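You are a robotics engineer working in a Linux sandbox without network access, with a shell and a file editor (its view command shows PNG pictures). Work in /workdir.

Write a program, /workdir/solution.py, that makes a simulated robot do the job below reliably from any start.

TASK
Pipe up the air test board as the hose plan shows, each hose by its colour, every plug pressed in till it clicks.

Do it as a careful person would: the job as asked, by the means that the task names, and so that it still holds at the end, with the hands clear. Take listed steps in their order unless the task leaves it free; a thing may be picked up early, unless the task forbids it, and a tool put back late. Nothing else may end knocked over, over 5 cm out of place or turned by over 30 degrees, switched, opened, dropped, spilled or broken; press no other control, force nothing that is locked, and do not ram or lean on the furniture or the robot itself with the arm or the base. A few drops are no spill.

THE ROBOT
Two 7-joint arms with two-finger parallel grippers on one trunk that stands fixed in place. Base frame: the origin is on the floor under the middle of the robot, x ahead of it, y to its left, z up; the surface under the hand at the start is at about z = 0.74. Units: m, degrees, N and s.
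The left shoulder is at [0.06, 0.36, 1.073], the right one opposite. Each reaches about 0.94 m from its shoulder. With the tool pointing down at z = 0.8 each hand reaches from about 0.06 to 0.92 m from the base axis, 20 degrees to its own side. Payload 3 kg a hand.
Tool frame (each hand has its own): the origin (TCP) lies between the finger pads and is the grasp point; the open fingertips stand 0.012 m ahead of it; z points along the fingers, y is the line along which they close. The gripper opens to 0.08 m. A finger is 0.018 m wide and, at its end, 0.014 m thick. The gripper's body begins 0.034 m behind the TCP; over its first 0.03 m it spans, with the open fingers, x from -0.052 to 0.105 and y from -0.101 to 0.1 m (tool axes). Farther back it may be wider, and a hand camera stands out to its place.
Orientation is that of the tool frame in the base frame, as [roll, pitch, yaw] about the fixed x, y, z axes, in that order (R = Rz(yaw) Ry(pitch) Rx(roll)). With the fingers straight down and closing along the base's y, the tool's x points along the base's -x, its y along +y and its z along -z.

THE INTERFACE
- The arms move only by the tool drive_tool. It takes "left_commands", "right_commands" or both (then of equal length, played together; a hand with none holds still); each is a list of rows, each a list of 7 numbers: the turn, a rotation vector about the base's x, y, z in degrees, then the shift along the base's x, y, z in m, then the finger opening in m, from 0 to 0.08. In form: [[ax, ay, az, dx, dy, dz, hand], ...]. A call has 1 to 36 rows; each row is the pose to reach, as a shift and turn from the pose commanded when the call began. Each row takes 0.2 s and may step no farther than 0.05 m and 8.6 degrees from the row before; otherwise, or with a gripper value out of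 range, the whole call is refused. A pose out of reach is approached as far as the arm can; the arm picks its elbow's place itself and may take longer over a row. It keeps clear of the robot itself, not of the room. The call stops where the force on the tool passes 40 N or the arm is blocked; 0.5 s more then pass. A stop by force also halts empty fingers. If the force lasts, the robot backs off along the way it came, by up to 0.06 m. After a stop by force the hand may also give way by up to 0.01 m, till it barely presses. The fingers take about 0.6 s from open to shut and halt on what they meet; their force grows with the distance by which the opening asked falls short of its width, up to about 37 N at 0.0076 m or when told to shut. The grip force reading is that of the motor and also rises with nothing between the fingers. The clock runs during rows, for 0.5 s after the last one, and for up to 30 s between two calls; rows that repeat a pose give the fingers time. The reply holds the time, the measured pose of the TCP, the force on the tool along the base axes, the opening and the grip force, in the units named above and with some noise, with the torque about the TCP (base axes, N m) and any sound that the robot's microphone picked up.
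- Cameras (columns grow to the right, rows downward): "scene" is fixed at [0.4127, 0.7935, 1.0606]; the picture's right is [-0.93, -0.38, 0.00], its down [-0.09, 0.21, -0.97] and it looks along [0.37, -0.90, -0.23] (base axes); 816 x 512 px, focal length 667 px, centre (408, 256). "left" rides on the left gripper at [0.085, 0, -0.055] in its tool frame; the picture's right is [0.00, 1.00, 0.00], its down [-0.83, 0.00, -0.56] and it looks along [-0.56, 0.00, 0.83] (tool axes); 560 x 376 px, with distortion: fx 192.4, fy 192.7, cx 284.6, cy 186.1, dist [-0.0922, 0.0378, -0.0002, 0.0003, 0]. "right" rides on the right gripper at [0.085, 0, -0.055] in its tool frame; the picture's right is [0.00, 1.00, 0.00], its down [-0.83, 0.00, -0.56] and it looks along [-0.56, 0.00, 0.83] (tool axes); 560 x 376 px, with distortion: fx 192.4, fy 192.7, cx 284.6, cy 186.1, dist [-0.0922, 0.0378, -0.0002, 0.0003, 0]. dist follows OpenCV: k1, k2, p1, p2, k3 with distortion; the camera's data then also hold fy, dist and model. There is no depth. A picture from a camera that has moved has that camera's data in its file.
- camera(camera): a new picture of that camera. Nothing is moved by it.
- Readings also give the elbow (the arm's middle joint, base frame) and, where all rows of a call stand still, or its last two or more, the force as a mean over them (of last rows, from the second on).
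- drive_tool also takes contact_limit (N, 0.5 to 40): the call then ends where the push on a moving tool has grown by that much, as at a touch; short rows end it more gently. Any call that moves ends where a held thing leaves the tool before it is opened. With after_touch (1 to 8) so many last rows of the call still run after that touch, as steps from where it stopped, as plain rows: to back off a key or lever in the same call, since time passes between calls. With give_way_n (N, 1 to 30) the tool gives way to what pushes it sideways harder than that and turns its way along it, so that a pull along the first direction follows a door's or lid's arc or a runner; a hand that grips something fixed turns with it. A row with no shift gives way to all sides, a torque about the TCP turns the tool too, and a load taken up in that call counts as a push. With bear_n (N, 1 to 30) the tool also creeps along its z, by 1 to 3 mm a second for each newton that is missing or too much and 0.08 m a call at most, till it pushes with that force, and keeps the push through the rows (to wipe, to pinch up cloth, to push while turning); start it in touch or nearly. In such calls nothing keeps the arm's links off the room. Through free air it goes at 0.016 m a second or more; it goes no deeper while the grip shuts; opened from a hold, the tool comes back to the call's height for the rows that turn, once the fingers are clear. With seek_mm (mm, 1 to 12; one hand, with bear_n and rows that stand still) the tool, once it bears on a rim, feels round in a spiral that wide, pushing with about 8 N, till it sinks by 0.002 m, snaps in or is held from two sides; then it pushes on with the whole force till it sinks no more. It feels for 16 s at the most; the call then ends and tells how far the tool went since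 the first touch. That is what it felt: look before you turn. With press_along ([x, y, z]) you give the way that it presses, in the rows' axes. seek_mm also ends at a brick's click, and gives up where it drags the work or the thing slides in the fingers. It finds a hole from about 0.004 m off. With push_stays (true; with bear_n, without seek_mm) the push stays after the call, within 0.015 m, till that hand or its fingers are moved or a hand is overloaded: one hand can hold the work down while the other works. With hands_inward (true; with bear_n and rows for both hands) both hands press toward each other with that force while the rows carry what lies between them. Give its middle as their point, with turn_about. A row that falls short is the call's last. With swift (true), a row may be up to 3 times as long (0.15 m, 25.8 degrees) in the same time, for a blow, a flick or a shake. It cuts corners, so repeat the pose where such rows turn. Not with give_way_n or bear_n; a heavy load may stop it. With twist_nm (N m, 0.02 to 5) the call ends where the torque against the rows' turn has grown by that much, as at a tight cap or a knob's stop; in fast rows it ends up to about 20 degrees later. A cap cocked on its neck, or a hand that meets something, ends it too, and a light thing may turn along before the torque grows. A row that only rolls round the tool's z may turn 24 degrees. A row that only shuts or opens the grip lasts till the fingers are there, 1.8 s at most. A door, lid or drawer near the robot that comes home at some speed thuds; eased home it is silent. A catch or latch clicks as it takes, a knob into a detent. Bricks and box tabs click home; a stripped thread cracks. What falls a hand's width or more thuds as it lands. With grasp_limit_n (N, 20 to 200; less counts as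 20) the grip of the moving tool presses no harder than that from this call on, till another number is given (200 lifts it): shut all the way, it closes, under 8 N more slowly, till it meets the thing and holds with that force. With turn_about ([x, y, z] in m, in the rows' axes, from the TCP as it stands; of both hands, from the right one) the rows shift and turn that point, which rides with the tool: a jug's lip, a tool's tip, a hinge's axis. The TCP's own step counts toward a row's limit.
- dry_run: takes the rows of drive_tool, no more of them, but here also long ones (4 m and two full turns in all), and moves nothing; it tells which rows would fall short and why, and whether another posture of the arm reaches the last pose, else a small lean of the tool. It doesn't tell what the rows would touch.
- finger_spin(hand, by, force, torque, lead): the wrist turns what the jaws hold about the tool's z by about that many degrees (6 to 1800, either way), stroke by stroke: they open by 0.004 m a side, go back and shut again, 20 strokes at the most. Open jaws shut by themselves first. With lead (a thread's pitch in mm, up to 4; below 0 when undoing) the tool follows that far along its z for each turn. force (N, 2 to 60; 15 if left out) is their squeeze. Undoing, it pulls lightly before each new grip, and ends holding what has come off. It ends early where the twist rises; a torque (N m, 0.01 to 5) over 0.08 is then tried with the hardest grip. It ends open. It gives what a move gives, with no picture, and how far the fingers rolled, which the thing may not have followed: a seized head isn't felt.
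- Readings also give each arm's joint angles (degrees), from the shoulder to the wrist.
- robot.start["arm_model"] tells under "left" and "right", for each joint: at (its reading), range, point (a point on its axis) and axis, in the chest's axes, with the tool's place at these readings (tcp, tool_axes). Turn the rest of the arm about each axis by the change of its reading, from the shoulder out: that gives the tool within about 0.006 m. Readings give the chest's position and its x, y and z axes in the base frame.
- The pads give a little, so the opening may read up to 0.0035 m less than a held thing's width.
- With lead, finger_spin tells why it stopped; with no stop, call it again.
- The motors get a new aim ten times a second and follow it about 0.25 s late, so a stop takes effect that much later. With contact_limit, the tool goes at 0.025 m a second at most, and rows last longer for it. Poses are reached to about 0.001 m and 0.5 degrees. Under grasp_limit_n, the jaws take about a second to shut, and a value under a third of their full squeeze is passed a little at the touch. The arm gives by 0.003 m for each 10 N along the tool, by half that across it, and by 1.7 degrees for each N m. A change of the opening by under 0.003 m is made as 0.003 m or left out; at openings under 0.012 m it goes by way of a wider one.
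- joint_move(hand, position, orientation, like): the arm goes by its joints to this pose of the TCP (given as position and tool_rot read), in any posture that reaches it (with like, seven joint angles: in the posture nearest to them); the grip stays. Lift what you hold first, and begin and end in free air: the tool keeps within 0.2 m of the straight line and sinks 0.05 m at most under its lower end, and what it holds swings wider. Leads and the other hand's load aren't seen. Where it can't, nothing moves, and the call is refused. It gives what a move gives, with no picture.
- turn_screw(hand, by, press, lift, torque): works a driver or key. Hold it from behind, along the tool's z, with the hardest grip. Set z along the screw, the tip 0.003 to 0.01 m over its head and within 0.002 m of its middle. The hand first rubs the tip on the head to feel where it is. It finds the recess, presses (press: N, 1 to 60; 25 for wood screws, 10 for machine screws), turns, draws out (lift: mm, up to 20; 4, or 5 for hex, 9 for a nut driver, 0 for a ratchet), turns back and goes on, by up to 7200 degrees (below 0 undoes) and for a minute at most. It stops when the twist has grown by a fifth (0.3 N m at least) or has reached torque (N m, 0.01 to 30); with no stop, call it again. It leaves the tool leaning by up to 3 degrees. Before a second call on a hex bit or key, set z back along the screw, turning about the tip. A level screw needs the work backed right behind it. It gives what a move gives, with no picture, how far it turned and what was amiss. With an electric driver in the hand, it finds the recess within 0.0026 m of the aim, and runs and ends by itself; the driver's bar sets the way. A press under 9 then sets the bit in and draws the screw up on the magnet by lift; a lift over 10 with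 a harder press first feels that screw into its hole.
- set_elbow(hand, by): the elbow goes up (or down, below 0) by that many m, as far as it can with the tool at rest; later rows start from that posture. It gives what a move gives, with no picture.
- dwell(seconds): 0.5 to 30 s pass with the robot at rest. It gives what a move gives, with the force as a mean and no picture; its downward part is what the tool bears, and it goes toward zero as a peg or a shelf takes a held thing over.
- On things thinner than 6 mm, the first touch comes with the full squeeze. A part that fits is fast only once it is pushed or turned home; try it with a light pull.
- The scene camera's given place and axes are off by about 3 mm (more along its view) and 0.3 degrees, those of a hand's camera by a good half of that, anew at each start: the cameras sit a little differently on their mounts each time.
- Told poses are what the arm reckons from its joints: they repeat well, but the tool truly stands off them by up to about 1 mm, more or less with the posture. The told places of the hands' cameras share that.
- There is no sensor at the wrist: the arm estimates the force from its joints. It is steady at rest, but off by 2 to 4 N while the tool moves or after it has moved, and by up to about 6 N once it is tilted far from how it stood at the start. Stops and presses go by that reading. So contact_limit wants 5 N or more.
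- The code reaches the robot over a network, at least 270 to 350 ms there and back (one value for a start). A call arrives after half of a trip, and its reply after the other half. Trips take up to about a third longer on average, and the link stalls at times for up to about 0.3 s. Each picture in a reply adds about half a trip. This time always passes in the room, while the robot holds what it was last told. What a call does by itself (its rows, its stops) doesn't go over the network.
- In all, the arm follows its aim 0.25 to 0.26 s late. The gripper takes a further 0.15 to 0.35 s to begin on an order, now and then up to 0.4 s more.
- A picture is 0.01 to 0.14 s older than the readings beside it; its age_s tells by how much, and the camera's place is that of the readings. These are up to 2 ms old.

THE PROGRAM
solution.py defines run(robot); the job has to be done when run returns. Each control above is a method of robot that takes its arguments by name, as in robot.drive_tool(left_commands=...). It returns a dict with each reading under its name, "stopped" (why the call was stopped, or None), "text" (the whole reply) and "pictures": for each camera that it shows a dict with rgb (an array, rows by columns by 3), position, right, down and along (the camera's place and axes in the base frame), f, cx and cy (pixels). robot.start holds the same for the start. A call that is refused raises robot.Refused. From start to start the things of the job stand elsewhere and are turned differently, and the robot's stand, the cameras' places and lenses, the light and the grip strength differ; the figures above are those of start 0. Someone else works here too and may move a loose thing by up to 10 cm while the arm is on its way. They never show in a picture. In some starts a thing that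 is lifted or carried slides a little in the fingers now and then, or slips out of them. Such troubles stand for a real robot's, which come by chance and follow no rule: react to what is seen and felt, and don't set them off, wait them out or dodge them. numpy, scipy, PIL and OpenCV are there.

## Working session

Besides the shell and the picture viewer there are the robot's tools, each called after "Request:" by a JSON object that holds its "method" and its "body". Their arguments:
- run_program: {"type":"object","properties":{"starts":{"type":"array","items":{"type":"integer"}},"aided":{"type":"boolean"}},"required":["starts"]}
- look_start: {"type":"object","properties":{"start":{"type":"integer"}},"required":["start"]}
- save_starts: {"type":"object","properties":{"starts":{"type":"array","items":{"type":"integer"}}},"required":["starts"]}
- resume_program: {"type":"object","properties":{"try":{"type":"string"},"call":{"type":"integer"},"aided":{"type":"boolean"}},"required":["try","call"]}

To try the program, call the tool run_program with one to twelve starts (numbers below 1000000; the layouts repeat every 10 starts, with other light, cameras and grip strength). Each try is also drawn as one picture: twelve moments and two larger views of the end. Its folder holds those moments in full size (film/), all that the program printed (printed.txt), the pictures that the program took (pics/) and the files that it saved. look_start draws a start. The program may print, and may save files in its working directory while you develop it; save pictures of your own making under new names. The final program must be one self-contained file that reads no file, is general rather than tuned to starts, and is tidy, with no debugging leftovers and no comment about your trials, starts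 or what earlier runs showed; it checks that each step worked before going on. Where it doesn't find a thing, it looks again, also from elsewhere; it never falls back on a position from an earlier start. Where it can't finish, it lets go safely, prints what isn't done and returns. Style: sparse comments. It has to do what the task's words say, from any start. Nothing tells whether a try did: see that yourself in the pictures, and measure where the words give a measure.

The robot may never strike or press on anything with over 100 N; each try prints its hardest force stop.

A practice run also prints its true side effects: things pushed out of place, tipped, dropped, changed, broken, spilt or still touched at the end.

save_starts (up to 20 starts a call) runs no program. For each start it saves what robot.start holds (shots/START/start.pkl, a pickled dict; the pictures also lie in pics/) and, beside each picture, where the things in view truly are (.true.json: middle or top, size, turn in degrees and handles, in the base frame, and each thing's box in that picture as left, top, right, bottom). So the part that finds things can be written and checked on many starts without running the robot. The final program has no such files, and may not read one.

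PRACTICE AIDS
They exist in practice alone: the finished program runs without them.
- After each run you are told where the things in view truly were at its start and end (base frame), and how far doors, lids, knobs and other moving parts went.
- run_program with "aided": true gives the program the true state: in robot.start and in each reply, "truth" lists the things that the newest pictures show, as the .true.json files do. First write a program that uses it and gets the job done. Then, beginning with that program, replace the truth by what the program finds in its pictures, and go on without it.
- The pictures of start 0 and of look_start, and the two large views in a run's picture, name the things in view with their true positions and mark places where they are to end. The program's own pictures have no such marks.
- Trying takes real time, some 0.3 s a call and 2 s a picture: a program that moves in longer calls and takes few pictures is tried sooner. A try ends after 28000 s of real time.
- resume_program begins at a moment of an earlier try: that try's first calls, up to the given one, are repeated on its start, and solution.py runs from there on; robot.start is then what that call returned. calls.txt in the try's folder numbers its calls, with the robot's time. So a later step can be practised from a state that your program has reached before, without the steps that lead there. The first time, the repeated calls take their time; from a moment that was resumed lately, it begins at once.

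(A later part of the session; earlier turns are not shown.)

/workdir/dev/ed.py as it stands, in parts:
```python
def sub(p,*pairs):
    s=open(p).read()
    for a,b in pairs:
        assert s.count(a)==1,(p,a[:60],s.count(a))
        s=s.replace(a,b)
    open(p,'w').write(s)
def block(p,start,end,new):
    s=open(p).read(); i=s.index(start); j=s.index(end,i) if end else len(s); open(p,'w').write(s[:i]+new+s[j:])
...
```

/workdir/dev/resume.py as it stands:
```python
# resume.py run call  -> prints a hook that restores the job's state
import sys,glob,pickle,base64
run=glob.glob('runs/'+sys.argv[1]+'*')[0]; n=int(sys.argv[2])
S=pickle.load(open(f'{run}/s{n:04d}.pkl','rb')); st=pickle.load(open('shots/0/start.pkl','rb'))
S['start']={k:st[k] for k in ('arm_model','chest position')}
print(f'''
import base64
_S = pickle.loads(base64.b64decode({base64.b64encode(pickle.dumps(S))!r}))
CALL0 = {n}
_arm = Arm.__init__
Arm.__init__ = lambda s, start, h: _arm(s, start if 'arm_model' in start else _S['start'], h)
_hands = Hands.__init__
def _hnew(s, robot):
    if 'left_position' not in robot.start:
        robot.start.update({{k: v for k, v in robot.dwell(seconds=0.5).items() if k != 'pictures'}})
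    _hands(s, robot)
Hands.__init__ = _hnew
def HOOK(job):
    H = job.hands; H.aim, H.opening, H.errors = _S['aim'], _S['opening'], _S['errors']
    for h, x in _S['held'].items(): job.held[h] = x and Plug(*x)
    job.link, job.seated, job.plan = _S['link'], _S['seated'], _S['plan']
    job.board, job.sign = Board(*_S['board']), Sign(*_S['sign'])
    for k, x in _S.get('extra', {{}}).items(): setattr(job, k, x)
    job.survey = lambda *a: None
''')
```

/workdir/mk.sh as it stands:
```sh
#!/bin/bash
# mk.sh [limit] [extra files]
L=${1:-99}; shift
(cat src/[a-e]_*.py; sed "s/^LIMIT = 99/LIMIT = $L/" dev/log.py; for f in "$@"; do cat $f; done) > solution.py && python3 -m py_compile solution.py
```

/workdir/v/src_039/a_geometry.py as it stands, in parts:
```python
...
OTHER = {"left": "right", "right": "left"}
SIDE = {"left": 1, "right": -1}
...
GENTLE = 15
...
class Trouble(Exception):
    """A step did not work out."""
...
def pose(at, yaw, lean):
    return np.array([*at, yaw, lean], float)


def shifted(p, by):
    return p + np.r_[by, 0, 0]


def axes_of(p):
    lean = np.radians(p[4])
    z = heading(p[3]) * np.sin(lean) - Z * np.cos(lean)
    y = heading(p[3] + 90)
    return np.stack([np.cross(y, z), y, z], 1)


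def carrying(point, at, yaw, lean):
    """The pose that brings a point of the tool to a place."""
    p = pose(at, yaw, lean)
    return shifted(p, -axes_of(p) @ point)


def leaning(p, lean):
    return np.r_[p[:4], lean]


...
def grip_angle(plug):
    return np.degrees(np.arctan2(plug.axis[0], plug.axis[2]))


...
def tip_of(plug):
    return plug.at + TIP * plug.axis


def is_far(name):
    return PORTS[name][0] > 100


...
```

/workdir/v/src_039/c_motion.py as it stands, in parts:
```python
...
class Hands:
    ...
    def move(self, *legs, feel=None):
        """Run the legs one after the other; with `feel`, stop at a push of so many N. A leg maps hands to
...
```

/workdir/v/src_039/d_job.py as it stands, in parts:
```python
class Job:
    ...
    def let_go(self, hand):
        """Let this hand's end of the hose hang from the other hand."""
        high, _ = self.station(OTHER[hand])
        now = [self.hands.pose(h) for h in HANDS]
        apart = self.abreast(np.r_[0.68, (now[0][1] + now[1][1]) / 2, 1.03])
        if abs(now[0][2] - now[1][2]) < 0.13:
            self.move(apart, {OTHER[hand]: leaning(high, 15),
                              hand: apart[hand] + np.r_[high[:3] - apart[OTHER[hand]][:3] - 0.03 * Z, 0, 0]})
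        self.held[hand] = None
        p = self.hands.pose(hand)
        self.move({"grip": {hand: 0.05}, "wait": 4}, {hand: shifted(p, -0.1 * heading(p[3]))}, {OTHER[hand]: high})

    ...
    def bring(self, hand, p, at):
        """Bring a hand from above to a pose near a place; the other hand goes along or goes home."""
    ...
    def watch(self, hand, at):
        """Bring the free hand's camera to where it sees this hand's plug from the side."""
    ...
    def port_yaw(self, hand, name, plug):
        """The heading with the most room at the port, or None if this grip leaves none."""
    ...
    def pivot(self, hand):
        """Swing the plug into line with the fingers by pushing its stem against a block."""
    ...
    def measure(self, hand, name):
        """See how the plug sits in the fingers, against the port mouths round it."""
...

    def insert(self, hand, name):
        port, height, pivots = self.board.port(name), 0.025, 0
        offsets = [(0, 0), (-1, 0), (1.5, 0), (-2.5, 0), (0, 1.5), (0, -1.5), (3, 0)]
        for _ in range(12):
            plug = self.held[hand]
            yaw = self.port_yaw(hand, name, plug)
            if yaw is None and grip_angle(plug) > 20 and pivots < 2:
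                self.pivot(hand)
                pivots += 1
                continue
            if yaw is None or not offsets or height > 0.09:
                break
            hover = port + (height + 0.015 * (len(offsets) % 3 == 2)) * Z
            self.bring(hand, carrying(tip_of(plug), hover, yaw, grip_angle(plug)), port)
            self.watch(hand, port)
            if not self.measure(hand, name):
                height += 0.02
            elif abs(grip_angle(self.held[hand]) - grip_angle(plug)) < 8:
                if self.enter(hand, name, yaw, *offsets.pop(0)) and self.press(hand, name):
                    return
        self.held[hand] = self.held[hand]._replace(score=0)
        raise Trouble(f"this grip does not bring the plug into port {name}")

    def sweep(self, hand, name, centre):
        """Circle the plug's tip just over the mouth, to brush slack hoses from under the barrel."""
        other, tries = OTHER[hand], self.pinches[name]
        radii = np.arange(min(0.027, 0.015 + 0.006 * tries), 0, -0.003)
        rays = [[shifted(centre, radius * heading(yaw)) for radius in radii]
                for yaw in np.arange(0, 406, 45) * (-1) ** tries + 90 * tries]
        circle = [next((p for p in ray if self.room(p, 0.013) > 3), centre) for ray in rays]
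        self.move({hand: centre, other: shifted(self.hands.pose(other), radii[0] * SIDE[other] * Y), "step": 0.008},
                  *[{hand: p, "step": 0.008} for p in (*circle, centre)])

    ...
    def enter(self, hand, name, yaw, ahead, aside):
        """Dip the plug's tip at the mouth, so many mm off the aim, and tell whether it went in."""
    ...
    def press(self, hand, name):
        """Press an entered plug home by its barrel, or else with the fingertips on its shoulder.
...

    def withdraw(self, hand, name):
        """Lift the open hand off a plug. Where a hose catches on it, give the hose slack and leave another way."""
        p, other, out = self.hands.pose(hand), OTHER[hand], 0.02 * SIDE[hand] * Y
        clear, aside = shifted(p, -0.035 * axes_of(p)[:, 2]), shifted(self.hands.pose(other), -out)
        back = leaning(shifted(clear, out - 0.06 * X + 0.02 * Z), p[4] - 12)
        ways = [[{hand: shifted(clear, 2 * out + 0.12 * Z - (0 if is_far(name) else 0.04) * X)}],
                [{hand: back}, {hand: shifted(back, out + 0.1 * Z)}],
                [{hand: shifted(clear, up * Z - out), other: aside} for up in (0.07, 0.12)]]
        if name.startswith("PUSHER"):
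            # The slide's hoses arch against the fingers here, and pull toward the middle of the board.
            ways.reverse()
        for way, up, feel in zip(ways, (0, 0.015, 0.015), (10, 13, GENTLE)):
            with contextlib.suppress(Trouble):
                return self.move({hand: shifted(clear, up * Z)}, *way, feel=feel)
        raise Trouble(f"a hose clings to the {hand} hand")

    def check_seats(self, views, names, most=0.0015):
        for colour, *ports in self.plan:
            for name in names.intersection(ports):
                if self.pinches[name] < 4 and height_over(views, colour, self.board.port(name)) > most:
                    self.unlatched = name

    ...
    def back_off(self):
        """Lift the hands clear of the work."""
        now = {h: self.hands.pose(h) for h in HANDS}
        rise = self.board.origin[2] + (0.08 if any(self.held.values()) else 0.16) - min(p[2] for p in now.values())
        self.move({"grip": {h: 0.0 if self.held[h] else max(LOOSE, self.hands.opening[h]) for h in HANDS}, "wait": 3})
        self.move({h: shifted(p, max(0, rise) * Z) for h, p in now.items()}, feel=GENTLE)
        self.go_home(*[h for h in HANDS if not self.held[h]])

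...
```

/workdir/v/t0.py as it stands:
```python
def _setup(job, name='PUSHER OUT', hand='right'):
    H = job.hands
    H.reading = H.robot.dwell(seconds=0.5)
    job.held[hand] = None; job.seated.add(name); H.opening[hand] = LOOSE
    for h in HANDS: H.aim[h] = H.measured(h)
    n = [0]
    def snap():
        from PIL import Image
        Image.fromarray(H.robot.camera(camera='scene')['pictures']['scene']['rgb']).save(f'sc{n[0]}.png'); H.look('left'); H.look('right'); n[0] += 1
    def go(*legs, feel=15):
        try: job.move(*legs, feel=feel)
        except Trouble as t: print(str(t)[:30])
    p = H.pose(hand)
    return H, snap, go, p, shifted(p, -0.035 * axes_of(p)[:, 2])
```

View /workdir/v/a.png

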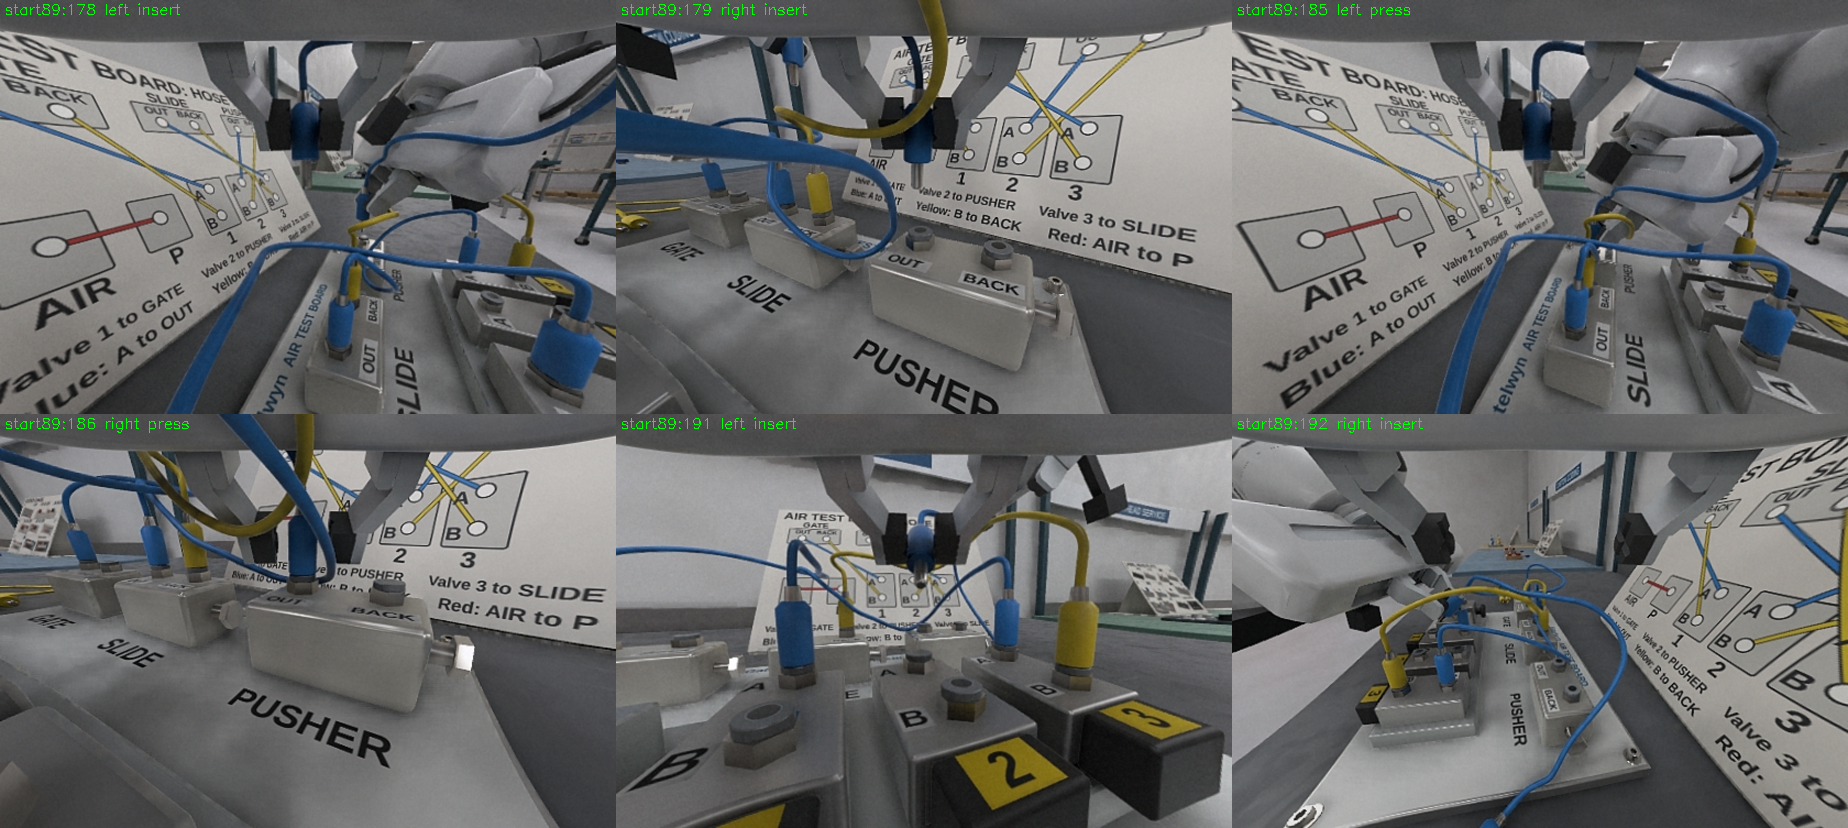

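```bash
cd /workdir && sed -n 28,62p runs/039_start75/log.txt | grep -v look | sed -E 's/ q\[[^]]*\]//g' | cut -c1-170; echo; grep -n "insert \['left', '2 A'\]" -A34 runs/039_start77/log.txt | head -44 | grep -v look | sed -E 's/ q\[[^]]*\]//g' | cut -c1-170; echo; sed -n 44,58p runs/039_start86/log.txt | grep -v look | sed -E 's/ q\[[^]]*\]//g' | cut -c1-170
```

```text
  #24 t52 gap184 room111 need0 l [ 629.4 -215.1  924. ] y-50 l47 F[ 2  2 -1] w50.0 
  #26 t54 gap186 room111 need0 l [ 629.5 -215.1  924.1] y-50 l47 F[2 2 0] w50.0 
  sight [ 668.4 -261.5  916.2] slant -2 aside -2 score 1.00
  #28 t56 gap148 room104 need0 l [ 662.6 -254.1  924.2] y-50 l45 F[1 1 0] w37.0 
  #29 t58 gap148 room104 need0 l [ 662.5 -254.3  924.2] y-50 l45 F[1 1 0] w13.0 
insert ['right', 'SLIDE OUT'] after #29
pivot ['right'] after #29
  #30 t64 gap47 room125 need280 l [ 774.8  170.5 1008.7] y-80 l32 F[ 0  1 -1] w13.0 r [724.2  12.8 938.2] y-0 l20 F[-1  0  0] w12.6 
  #31 t70 gap18 room46 need210 l [775.3 141.9 917.6] y-80 l32 F[1 1 1] w13.0 r [724.3  12.5 846.8] y-0 l10 F[0 0 1] w12.6 
  #32 t74 gap13 room12 need209 r [708.3  12.2 857.3] y-0 l10 F[0 0 0] w13.0 
  #33 t87 gap13 room56 need207 l [832.1  91.  917.3] y-70 l40 F[ 2 -1  0] w13.0 r [803.9 -37.9 858.8] y25 l15 F[-1  0  0] w13.0 
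  measured True at [-4.9 -0.4 14.9] angle 15.7 side -0.0 tip [ 1.4 -0.4 37.6] score 0.80
enter ['right', 'SLIDE OUT'] after #35
  #36 t91 gap16 room23 need196 r [803.7 -37.8 830.1] y25 l16 F[-5 -1  8] w13.0 
press ['right', 'SLIDE OUT'] after #36
  #37 t93 gap34 room7 need208 r [803.7 -37.6 824.2] y25 l17 F[-5  0 20] w13.0 
  #38 t95 gap47 room3 need211 r [803.8 -37.6 820. ] y25 l17 F[-1  0  2] w13.0 stopped in row 3 (right hand): the force on the tool passed its limit at 40 N (the readings 
back_off [] after #38
TROUBLE stopped in row 3 (right hand): the force on the tool passed its limit at 40 N (the readings are from after the stop); the commanded pose is now the measured one
  #39 t96 gap36 room17 need199 l [832.   90.6 917.6] y-70 l40 F[ 2  0 -1] w13.0 r [803.8 -37.6 820. ] y25 l17 F[-2  0  2] w13.0 
  #40 t100 gap36 room46 need199 l [832.   90.2 976. ] y-70 l40 F[ 2  0 -1] w13.0 r [803.9 -37.2 877.7] y25 l17 F[ 0 -1  1] w13.0  heard: pop
insert ['right', 'SLIDE OUT'] after #40
  #41 t103 gap16 room57 need187 l [831.7  90.5 918. ] y-70 l40 F[1 1 1] w13.0 r [804.6 -37.5 858.9] y25 l16 F[0 1 1] w13.0 
  measured True at [-4.7 -0.3 15. ] angle 17.1 side -0.1 tip [ 2.2 -0.3 37.5] score 0.82
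enter ['right', 'SLIDE OUT'] after #43
  #44 t107 gap16 room23 need196 r [803.2 -37.7 829.9] y25 l17 F[-4 -3  8] w13.0 
press ['right', 'SLIDE OUT'] after #44
  #45 t109 gap34 room7 need208 r [803.2 -37.8 824.3] y25 l18 F[-3 -2 21] w13.0 
  #46 t111 gap46 room4 need210 r [803.6 -37.8 819.9] y25 l18 F[ 4  0 18] w13.0  heard: snap

290:insert ['left', '2 A'] after #215
291-  #216 t592 gap83 room121 need226 r [ 690.3 -459.1 1030.1] y0 l0 F[0 1 0] w23.9 
292-  #217 t593 gap83 room121 need226 r [ 690.2 -460.4 1029.8] y0 l-0 F[ 0  0 -1] w23.9 
293-  #218 t607 gap259 room24 need238 l [697.2  -6.  853.7] y-20 l47 F[-2  0  2] w13.0 
294-  #219 t612 gap57 room83 need167 r [ 775.6 -129.2  917.9] y80 l32 F[-1  1  0] w79.8 
297-  measured True at [-3.   0.5 14. ] angle 41.1 side 0.0 tip [12.4  0.5 31.8] score 0.76
298-enter ['left', '2 A'] after #221
299-sweep ['left', '2 A'] after #221
300-  #222 t619 gap61 room3 need176 l [695.8  -5.5 832.2] y-20 l41 F[ 0 -1  0] w13.0 r [ 776.1 -144.   917.5] y80 l32 F[1 2 0] w79.8 
301-  #223 t621 gap72 room12 need162 l [695.5  -6.3 825.3] y-20 l41 F[-1  0  6] w13.0 
302-press ['left', '2 A'] after #223
303-  #224 t624 gap82 room2 need164 l [695.2  -5.9 819.3] y-20 l42 F[ 1 -3 24] w13.0 
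304-  #225 t625 gap93 room-0 need164 l [695.5  -6.2 817.9] y-20 l42 F[ 0 -2 25] w13.0 
305-  #226 t629 gap91 room-0 need167 l [695.1  -6.3 816.8] y-20 l42 F[ 1 -2 22] w13.0 
306-  #227 t630 gap83 room8 need161 l [695.7  -6.1 817.2] y-20 l41 F[-2 -8  1] w13.0 
307-  #228 t632 gap81 room9 need160 l [695.5  -6.5 817.3] y-20 l41 F[1 2 3] w13.0 
308-  #229 t633 gap82 room9 need160 l [695.5  -6.4 817.3] y-20 l41 F[ 1 -1  3] w13.0 
309-  play 0.4
310-  #230 t635 gap82 room-2 need0 l [696.   -6.3 817.3] y-20 l41 F[-1  0  3] w23.7 
311-  #231 t638 gap57 room3 need0 l [705.4  -8.8 845.6] y-20 l41 F[ 1 -1  3] w4.9 
312-  #232 t641 gap60 room-2 need0 l [705.   -9.  844.6] y-20 l42 F[ 3 -3 26] w4.9  heard: snap
313-  #233 t644 gap58 room-2 need0 l [705.3  -9.  845. ] y-20 l41 F[ 0 -1  0] w24.2 
316-  height 3.0
317-  #236 t652 gap62 room27 need0 l [643.5  39.1 990.7] y-20 l41 F[ 0 -2  2] w24.2 
318-back_off [] after #236
319-TROUBLE the plug is not home in 2 A
320-  #237 t654 gap117 room91 need0 l [643.6  39.1 990.7] y-20 l41 F[ 0 -2  2] w24.2 r [ 775.6 -144.1  917.7] y80 l32 F[1 1 0] w79.8 
321-  #238 t656 gap117 room107 need0 l [ 644.1   39.2 1030.9] y-20 l41 F[ 0 -1  3] w24.2 r [ 775.5 -143.9  958.2] y80 l32 F[0 2 0] w79.8 
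322-  #239 t660 gap133 room142 need0 l [ 690.4  460.1 1029.9] y0 l-0 F[ 0  0 -1] w24.2 r [ 689.9 -460.2 1029.8] y-0 l0 F[ 0  2 -1] w79.8 
323-  #240 t662 gap133 room142 need0 l [ 690.   460.3 1030.1] y0 l-0 F[0 0 1] w24.2 r [ 690.  -459.8 1029.9] y0 l0 F[0 0 0] w79.8 
324-unplug ['2 A'] after #240
--
331:insert ['left', '2 A'] after #246
332-  #247 t681 gap304 room25 need167 l [696.9  -5.9 855.3] y-20 l47 F[-1 -2  2] w13.0 
333-  #248 t686 gap55 room83 need167 r [ 774.9 -129.4  917.9] y80 l32 F[1 0 2] w79.8 
336-  measured True at [-2.5  0.2 12.1] angle 46.0 side 0.0 tip [14.5  0.2 28.4] score 0.81
337-enter ['left', '2 A'] after #250
338-sweep ['left', '2 A'] after #250

  measured True at [-6.7  0.9 15.6] angle 17.9 side -0.1 tip [ 0.6  0.9 37.9] score 0.84
enter ['left', 'SLIDE OUT'] after #36
  #37 t90 gap17 room23 need197 l [801.  21. 830.] y-25 l19 F[0 2 7] w12.8 
press ['left', 'SLIDE OUT'] after #37
  #38 t93 gap34 room7 need209 l [801.5  21.1 824.1] y-25 l20 F[ 1  1 19] w12.8 
  #39 t94 gap46 room2 need213 l [801.3  20.8 819.7] y-25 l20 F[ 3  1 20] w12.8  heard: snap
  #40 t97 gap36 room-3 need200 l [801.8  19.8 818.8] y-25 l18 F[ 2 -1  0] w23.6 
  height -1.2
  #43 t103 gap16 room12 need200 l [790.8  39.5 897. ] y-25 l17 F[ 3 -3 -4] w23.6 stopped in row 3 (left hand): the force on the tool changed by as much as was asked; the 
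  #44 t112 gap16 room22 need200 l [732.2  66.1 975.4] y-25 l7 F[ 2 -2  0] w23.6 
insert ['right', '3 A'] after #44
  #45 t115 gap100 room165 need200 l [ 690.9  460.4 1032.5] y0 l1 F[ 2 -1  0] w23.6 
  #46 t127 gap377 room43 need255 r [ 696.4 -115.   855.1] y10 l45 F[-1  0 -1] w12.6 
```

```bash
cd /workdir && grep -c thud runs/0{26,29,39}_*/log.txt | grep -v ":0"; grep -h -B2 thud runs/0{26,29,39}_*/log.txt | grep -v "^  #\|^--" | cut -d' ' -f1 | sort | uniq -c
python3 - <<'E'
exec(open('dev/ed.py').read())
block(D,'    def withdraw(','    def check_seats(','''    def withdraw(self, hand, name):
        """Lift the open hand off a plug. Where a hose catches on it, give the hose slack and leave another way."""
        p, other, out = self.hands.pose(hand), OTHER[hand], 0.02 * SIDE[hand] * Y
        clear, aside = shifted(p, -0.035 * axes_of(p)[:, 2]), shifted(self.hands.pose(other), -out)
        up = shifted(clear, 2 * out + 0.12 * Z - (0 if is_far(name) else 0.04) * X)
        back = leaning(shifted(clear, out - 0.06 * X + 0.02 * Z), p[4] - 12)
        ways = [[{hand: up}], [{hand: back}, {hand: shifted(back, out + 0.1 * Z)}],
                [{hand: shifted(clear, 0.06 * Z - 0.75 * out), other: aside}, {hand: up}]]
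        if name.startswith("PUSHER"):
            # The slide's hoses arch against the fingers here, and pull toward the middle of the board.
            ways.reverse()
        for way, rise, feel in zip(ways, (0, 0.015, 0.015), (10, 13, GENTLE)):
            with contextlib.suppress(Trouble):
                return self.move({hand: shifted(clear, rise * Z)}, *way, {hand: shifted(way[-1][hand], 3 * out)},
                                 feel=feel)
        raise Trouble(f"a hose clings to the {hand} hand")

''')
block(D,'    def insert(','    def sweep(','''    def hover(self, hand, yaw, at):
        plug = self.held[hand]
        self.bring(hand, carrying(tip_of(plug), at + 0.025 * Z, yaw, grip_angle(plug)), at)

    def insert(self, hand, name):
        """Measure the plug over its port, from higher up where hoses hide it, and put it in."""
        port, lift, pivots = self.board.port(name), 0, 0
        offsets = [(0, 0), (-1, 0), (1.5, 0), (-2.5, 0), (0, 1.5), (0, -1.5), (3, 0)]
        for _ in range(12):
            plug = self.held[hand]
            yaw = self.port_yaw(hand, name, plug)
            if yaw is None and 20 < grip_angle(plug) < 75 and pivots < 2:
                self.pivot(hand)
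                pivots += 1
                continue
            if yaw is None or not offsets or lift > 0.07:
                break
            at = port + (lift + 0.015 * (len(offsets) % 3 == 2)) * Z
            self.hover(hand, yaw, at)
            self.watch(hand, at)
            if not self.measure(hand, name):
                lift += 0.02
            elif abs(grip_angle(self.held[hand]) - grip_angle(plug)) < 8:
                if at[2] > port[2] and self.held[OTHER[hand]]:
                    self.hover(hand, yaw, port)
                if self.enter(hand, name, yaw, *offsets.pop(0)) and self.press(hand, name):
                    return
        self.held[hand] = self.held[hand]._replace(score=0)
        raise Trouble(f"this grip does not bring the plug into port {name}")

''')
sub(D,('''        if abs(now[0][2] - now[1][2]) < 0.13:
            self.move(apart, {OTHER[hand]: leaning(high, 15),
                              hand: apart[hand] + np.r_[high[:3] - apart[OTHER[hand]][:3] - 0.03 * Z, 0, 0]})
''','''        self.move(apart, {OTHER[hand]: leaning(high, 15),
                          hand: shifted(apart[hand], high[:3] - apart[OTHER[hand]][:3] - 0.03 * Z)})
'''),('''        rise = self.board.origin[2] + (0.08 if any(self.held.values()) else 0.16) - min(p[2] for p in now.values())
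''','''        level = self.board.origin[2] + (0.08 if any(self.held.values()) else 0.16)
        rise = max(0, level - min(p[2] for p in now.values()))
'''),('''        self.move({h: shifted(p, max(0, rise) * Z) for h, p in now.items()}, feel=GENTLE)
''','''        self.move({h: shifted(p, np.clip(1.1 - p[2], 0, rise) * Z) for h, p in now.items()}, feel=GENTLE)
'''))
E
sed -n '/def bring/,/def watch/p' src/d_job.py; cat > v/t1.py <<'E'
def _work(job):
    H, snap, go, p, clear = _setup(job)
    job.withdraw('right', 'PUSHER OUT')
    go({'right': job.arms['right'].home}, feel=10)
Job.work = _work
E
./mk.sh 99 v/hook64.py v/t0.py v/t1.py
```

```text
runs/026_start46/log.txt:1
runs/026_start49/log.txt:1
runs/026_start59/log.txt:2
runs/029_start63/log.txt:1
runs/029_start69/log.txt:1
runs/029_start79/log.txt:2
runs/039_start89/log.txt:4
      1 hoist
      1 insert
      7 let_go
    def bring(self, hand, p, at):
        """Bring a hand from above to a pose near a place; the other hand goes along or goes home."""
        other, arm = OTHER[hand], self.arms[hand]
        now = {h: self.hands.pose(h) for h in HANDS}
        goal = {hand: p, other: self.beside(hand, p, at)} if self.held[other] else {hand: p}
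        if span_of(now[hand], p, 0.05, 14) < 1:
            return self.move({**goal, "wait": 1}, feel=GENTLE)
        tethered = self.held[hand] and self.seated & set(self.link)
        level = at[2] + (0.1 if tethered and self.link[0] == "red" else 0.14)
        over = np.r_[p[:2], max(level, p[2]), p[3:]]
        rise = max(0, level - now[hand][2]) * Z
        if self.held[other]:
            aside = shifted(goal[other], 0.03 * SIDE[other] * Y)
            both = {hand: arm.eased(over), other: shifted(aside, (over[2] - p[2]) * Z)}
            if not self.held[hand]:
                self.move({other: aside}, {hand: both[hand]})
                legs = []
            elif span_of(now[hand], p, 0.3, 60) < 1 and max(q[2] for q in now.values()) < 1.05:
                legs = [{h: shifted(now[h], rise) for h in HANDS}, both]
            else:
                self.move(self.abreast(np.r_[0.68, (now[hand][1] + now[other][1] + at[1]) / 3, 1.03]), both)
                legs = []
        else:
            self.go_home(other)
            start = shifted(now[hand], rise)
            legs = [{hand: start}, {hand: arm.eased(start)}, {hand: arm.eased(over)}]
            if not self.held[hand]:
                self.move(*legs)
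                legs = []
        self.move(*legs, {hand: over}, {**goal, "wait": 1}, feel=GENTLE)

    def watch(self, hand, at):
```

Request:
{"method": "resume_program", "body": {"try": "029_start64", "call": 177}}

```text
start 64: the program ran to its end; ended at 524 s after 3 calls; force stops 0; side effects: ab blue5 b is still touched; picture: runs/040_start64/film.png
truly, at the start (base frame, m): blue air hose middle [0.702, 0.344, 0.743]; blue hose plug middle [0.656, 0.254, 0.747], turned -16.0 degrees; blue hose plug middle [0.692, 0.243, 0.747], turned 163.0 degrees; blue air hose middle [0.735, -0.393, 0.743]; blue hose plug middle [0.7, -0.297, 0.747], turned 10.0 degrees; blue hose plug middle [0.738, -0.291, 0.747], turned -172.0 degrees; blue air hose middle [0.836, -0.328, 0.743]; blue hose plug middle [0.872, -0.233, 0.747], turned -31.0 degrees; blue hose plug middle [0.905, -0.253, 0.747], turned 148.0 degrees; yellow air hose middle [0.663, -0.385, 0.743]; yellow hose plug middle [0.622, -0.293, 0.747], turned -172.0 degrees; yellow hose plug middle [0.659, -0.284, 0.747], turned -170.0 degrees; yellow air hose middle [0.787, 0.352, 0.743]; yellow hose plug middle [0.752, 0.257, 0.747], turned -7.0 degrees; yellow hose plug middle [0.79, 0.25, 0.747], turned 169.0 degrees; yellow air hose middle [0.88, 0.319, 0.743]
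truly, at the end (base frame, m): blue air hose middle [0.755, 0.07, 0.885]; blue hose plug middle [0.706, -0.004, 0.808], turned -105.0 degrees; blue hose plug middle [0.812, 0.136, 0.808], turned 148.0 degrees; blue air hose middle [0.801, -0.081, 0.841]; blue hose plug middle [0.706, -0.116, 0.808], turned 13.0 degrees; blue hose plug middle [0.812, 0.016, 0.808], turned -71.0 degrees; blue air hose middle [0.867, -0.028, 0.88]; blue hose plug middle [0.812, -0.104, 0.808], turned 34.0 degrees; blue hose plug middle [0.835, 0.047, 0.91], turned -125.0 degrees; yellow air hose middle [0.755, -0.09, 0.863]; yellow hose plug middle [0.664, -0.116, 0.808], turned -91.0 degrees; yellow hose plug middle [0.812, -0.026, 0.808], turned 41.0 degrees; yellow air hose middle [0.787, 0.352, 0.743]; yellow hose plug middle [0.752, 0.257, 0.747], turned -9.0 degrees; yellow hose plug middle [0.79, 0.25, 0.747], turned 169.0 degrees; yellow air hose middle [0.88, 0.319, 0.743]
```

```bash
cd /workdir && cat runs/040_start64/log.txt | grep -v look | sed -E 's/ q\[[^]]*\]//g' | cut -c1-220; ./mk.sh 99 v/hook63.py v/t0.py v/t1.py
```

```text
  #179 t513 gap52 room17 need225 l [832.2  56.1 917.2] y-70 l40 F[ 1  0 -1] w12.6 r [ 784.8 -220.7  961.2] y30 l42 F[ 3  3 -2] w24.1 
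  #180 t524 gap196 room155 need225 r [ 689.9 -460.3 1029.9] y-0 l0 F[ 3  2 -2] w24.1 
```

Request:
{"method": "resume_program", "body": {"try": "029_start63", "call": 180}}

```text
start 63: the program ran to its end; ended at 532 s after 3 calls; force stops 0; side effects: ab blue5 a is still touched; picture: runs/041_start63/film.png
truly, at the start (base frame, m): blue air hose middle [0.69, 0.296, 0.743]; blue hose plug middle [0.664, 0.198, 0.747], turned -4.0 degrees; blue hose plug middle [0.702, 0.196, 0.747], turned 175.0 degrees; blue air hose middle [0.719, -0.393, 0.743]; blue hose plug middle [0.701, -0.287, 0.747], turned 3.0 degrees; blue hose plug middle [0.739, -0.3, 0.747], turned -176.0 degrees; blue air hose middle [0.823, -0.433, 0.746]; blue hose plug middle [0.809, -0.336, 0.747], turned -168.0 degrees; blue hose plug middle [0.846, -0.336, 0.748], turned -177.0 degrees; yellow air hose middle [0.632, -0.423, 0.743]; yellow hose plug middle [0.616, -0.323, 0.747], turned 173.0 degrees; yellow hose plug middle [0.654, -0.324, 0.747], turned 176.0 degrees; yellow air hose middle [0.768, 0.303, 0.743]; yellow hose plug middle [0.757, 0.202, 0.747], turned 7.0 degrees; yellow hose plug middle [0.795, 0.205, 0.747], turned -176.0 degrees; yellow air hose middle [0.852, 0.295, 0.743]
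truly, at the end (base frame, m): blue air hose middle [0.757, 0.02, 0.884]; blue hose plug middle [0.706, -0.054, 0.808], turned -104.0 degrees; blue hose plug middle [0.812, 0.086, 0.808], turned 158.0 degrees; blue air hose middle [0.791, -0.118, 0.851]; blue hose plug middle [0.812, -0.034, 0.808], turned 19.0 degrees; blue hose plug middle [0.706, -0.166, 0.808], turned -69.0 degrees; blue air hose middle [0.849, -0.075, 0.875]; blue hose plug middle [0.834, -0.004, 0.91], turned -56.0 degrees; blue hose plug middle [0.812, -0.154, 0.808], turned -144.0 degrees; yellow air hose middle [0.754, -0.141, 0.864]; yellow hose plug middle [0.664, -0.166, 0.808], turned -91.0 degrees; yellow hose plug middle [0.812, -0.076, 0.808], turned 36.0 degrees; yellow air hose middle [0.768, 0.303, 0.743]; yellow hose plug middle [0.757, 0.202, 0.747], turned 4.0 degrees; yellow hose plug middle [0.795, 0.205, 0.747], turned -177.0 degrees; yellow air hose middle [0.852, 0.295, 0.743]
```

```bash
cd /workdir && cat runs/041_start63/log.txt | grep -v look | sed -E 's/ q\[[^]]*\]//g' | cut -c1-220; python3 dev/resume.py 039_start89 181 | sed 's/^CALL0 = 181/CALL0 = 186/' > v/hook89.py; ./mk.sh 99 v/hook89.py v/t0.py v/t1.py
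```

```text
  #182 t522 gap58 room16 need226 l [831.3   4.7 918.3] y-70 l40 F[1 1 0] w12.6 r [ 781.  -271.2  959.1] y30 l48 F[ 0  1 -2] w23.9 
  #183 t532 gap190 room147 need226 r [ 689.  -460.1 1030.3] y0 l0 F[ 1  1 -1] w23.9 
```

Request:
{"method": "resume_program", "body": {"try": "039_start89", "call": 186}}

```text
start 89: the program ran to its end; ended at 563 s after 3 calls; force stops 0; side effects: ab blue3 a is still touched; picture: runs/042_start89/film.png
truly, at the start (base frame, m): blue air hose middle [0.678, 0.269, 0.743]; blue hose plug middle [0.672, 0.168, 0.747], turned 8.0 degrees; blue hose plug middle [0.71, 0.174, 0.747], turned -173.0 degrees; blue air hose middle [0.669, -0.443, 0.743]; blue hose plug middle [0.675, -0.342, 0.747], turned -14.0 degrees; blue hose plug middle [0.712, -0.351, 0.747], turned 165.0 degrees; blue air hose middle [0.834, -0.409, 0.743]; blue hose plug middle [0.776, -0.326, 0.747], turned 25.0 degrees; blue hose plug middle [0.811, -0.31, 0.747], turned -157.0 degrees; yellow air hose middle [0.599, -0.387, 0.743]; yellow hose plug middle [0.56, -0.294, 0.747], turned -173.0 degrees; yellow hose plug middle [0.597, -0.286, 0.747], turned -171.0 degrees; yellow air hose middle [0.763, 0.325, 0.744]; yellow hose plug middle [0.757, 0.225, 0.747], turned -176.0 degrees; yellow hose plug middle [0.776, 0.226, 0.747], turned 180.0 degrees; yellow air hose middle [0.801, 0.333, 0.744]
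truly, at the end (base frame, m): blue air hose middle [0.787, -0.125, 0.824]; blue hose plug middle [0.812, -0.034, 0.808], turned -68.0 degrees; blue hose plug middle [0.706, -0.166, 0.808], turned 174.0 degrees; blue air hose middle [0.782, -0.081, 0.914]; blue hose plug middle [0.836, -0.005, 0.91], turned 141.0 degrees; blue hose plug middle [0.812, -0.154, 0.808], turned 106.0 degrees; blue air hose middle [0.8, -0.014, 0.85]; blue hose plug middle [0.706, -0.054, 0.807], turned -17.0 degrees; blue hose plug middle [0.812, 0.086, 0.808], turned -70.0 degrees; yellow air hose middle [0.756, -0.141, 0.861]; yellow hose plug middle [0.664, -0.166, 0.808], turned -95.0 degrees; yellow hose plug middle [0.812, -0.076, 0.808], turned 40.0 degrees; yellow air hose middle [0.764, 0.325, 0.744]; yellow hose plug middle [0.762, 0.226, 0.747], turned -174.0 degrees; yellow hose plug middle [0.777, 0.226, 0.747], turned 180.0 degrees; yellow air hose middle [0.802, 0.334, 0.744]
```

```bash
cd /workdir && cat runs/042_start89/log.txt | grep -v look | sed -E 's/ q\[[^]]*\]//g' | cut -c1-220
```

```text
  #188 t552 gap39 room14 need225 l [832.1   4.8 918. ] y-70 l40 F[-1  0  0] w12.9 r [ 787.1 -267.2  967.2] y25 l33 F[ 3 -1  3] w23.9 
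  #189 t563 gap190 room165 need225 r [ 690.4 -459.1 1028.9] y0 l-0 F[ 1 -1  1] w23.9 
```

```bash
cd /workdir && ./mk.sh && awk 'length>120' src/*.py | wc -l && (python3 dev/sim.py 7 & python3 dev/sim2.py 8 & wait) 2>&1 | cut -c1-170 | head -40; rm -rf v/src_043 && cp -r src v/src_043
```

```text
0
layout 7 right
   711 SO:l-25/15/r18 3A:r10/45/r12 SB:l30/15/r12 3B:r10/45/r12 GO:l-25/47/r12 1A:r-10/45/r12 PO:r30/45/r11 2A:l-20/47/r6 PB:r15/45/r8 2B:l-10/47/r12 GB:l20/15/r9 1B:r5/4
layout 8 left
 hoists
 redo
    SLIDE OUT pivot<insert<step gap243 room-0 need142
   TROUBLE ('blue', 'SLIDE OUT', '3 A') this grip does not bring the plug into port 3 A
   SO:r-40/14/r11    SLIDE BACK pivot<insert<step gap13 room-0 need209
   SB:r40/15/r10 3B:l-5/47/r13   GO:l-35/47/r11 1A:r5/14/r11    PUSHER OUT pivot<insert<step gap13 room-0 need224
   PO:r-20/15/r9 2A:l0/14/r11   PB:r15/47/r7 2B:l-5/47/r13    GATE BACK pivot<insert<step gap13 room-0 need209
   GB:r40/15/r10 1B:l-10/47/r14   AA:l-40/47/r11 PP:r-5/47/r13
```

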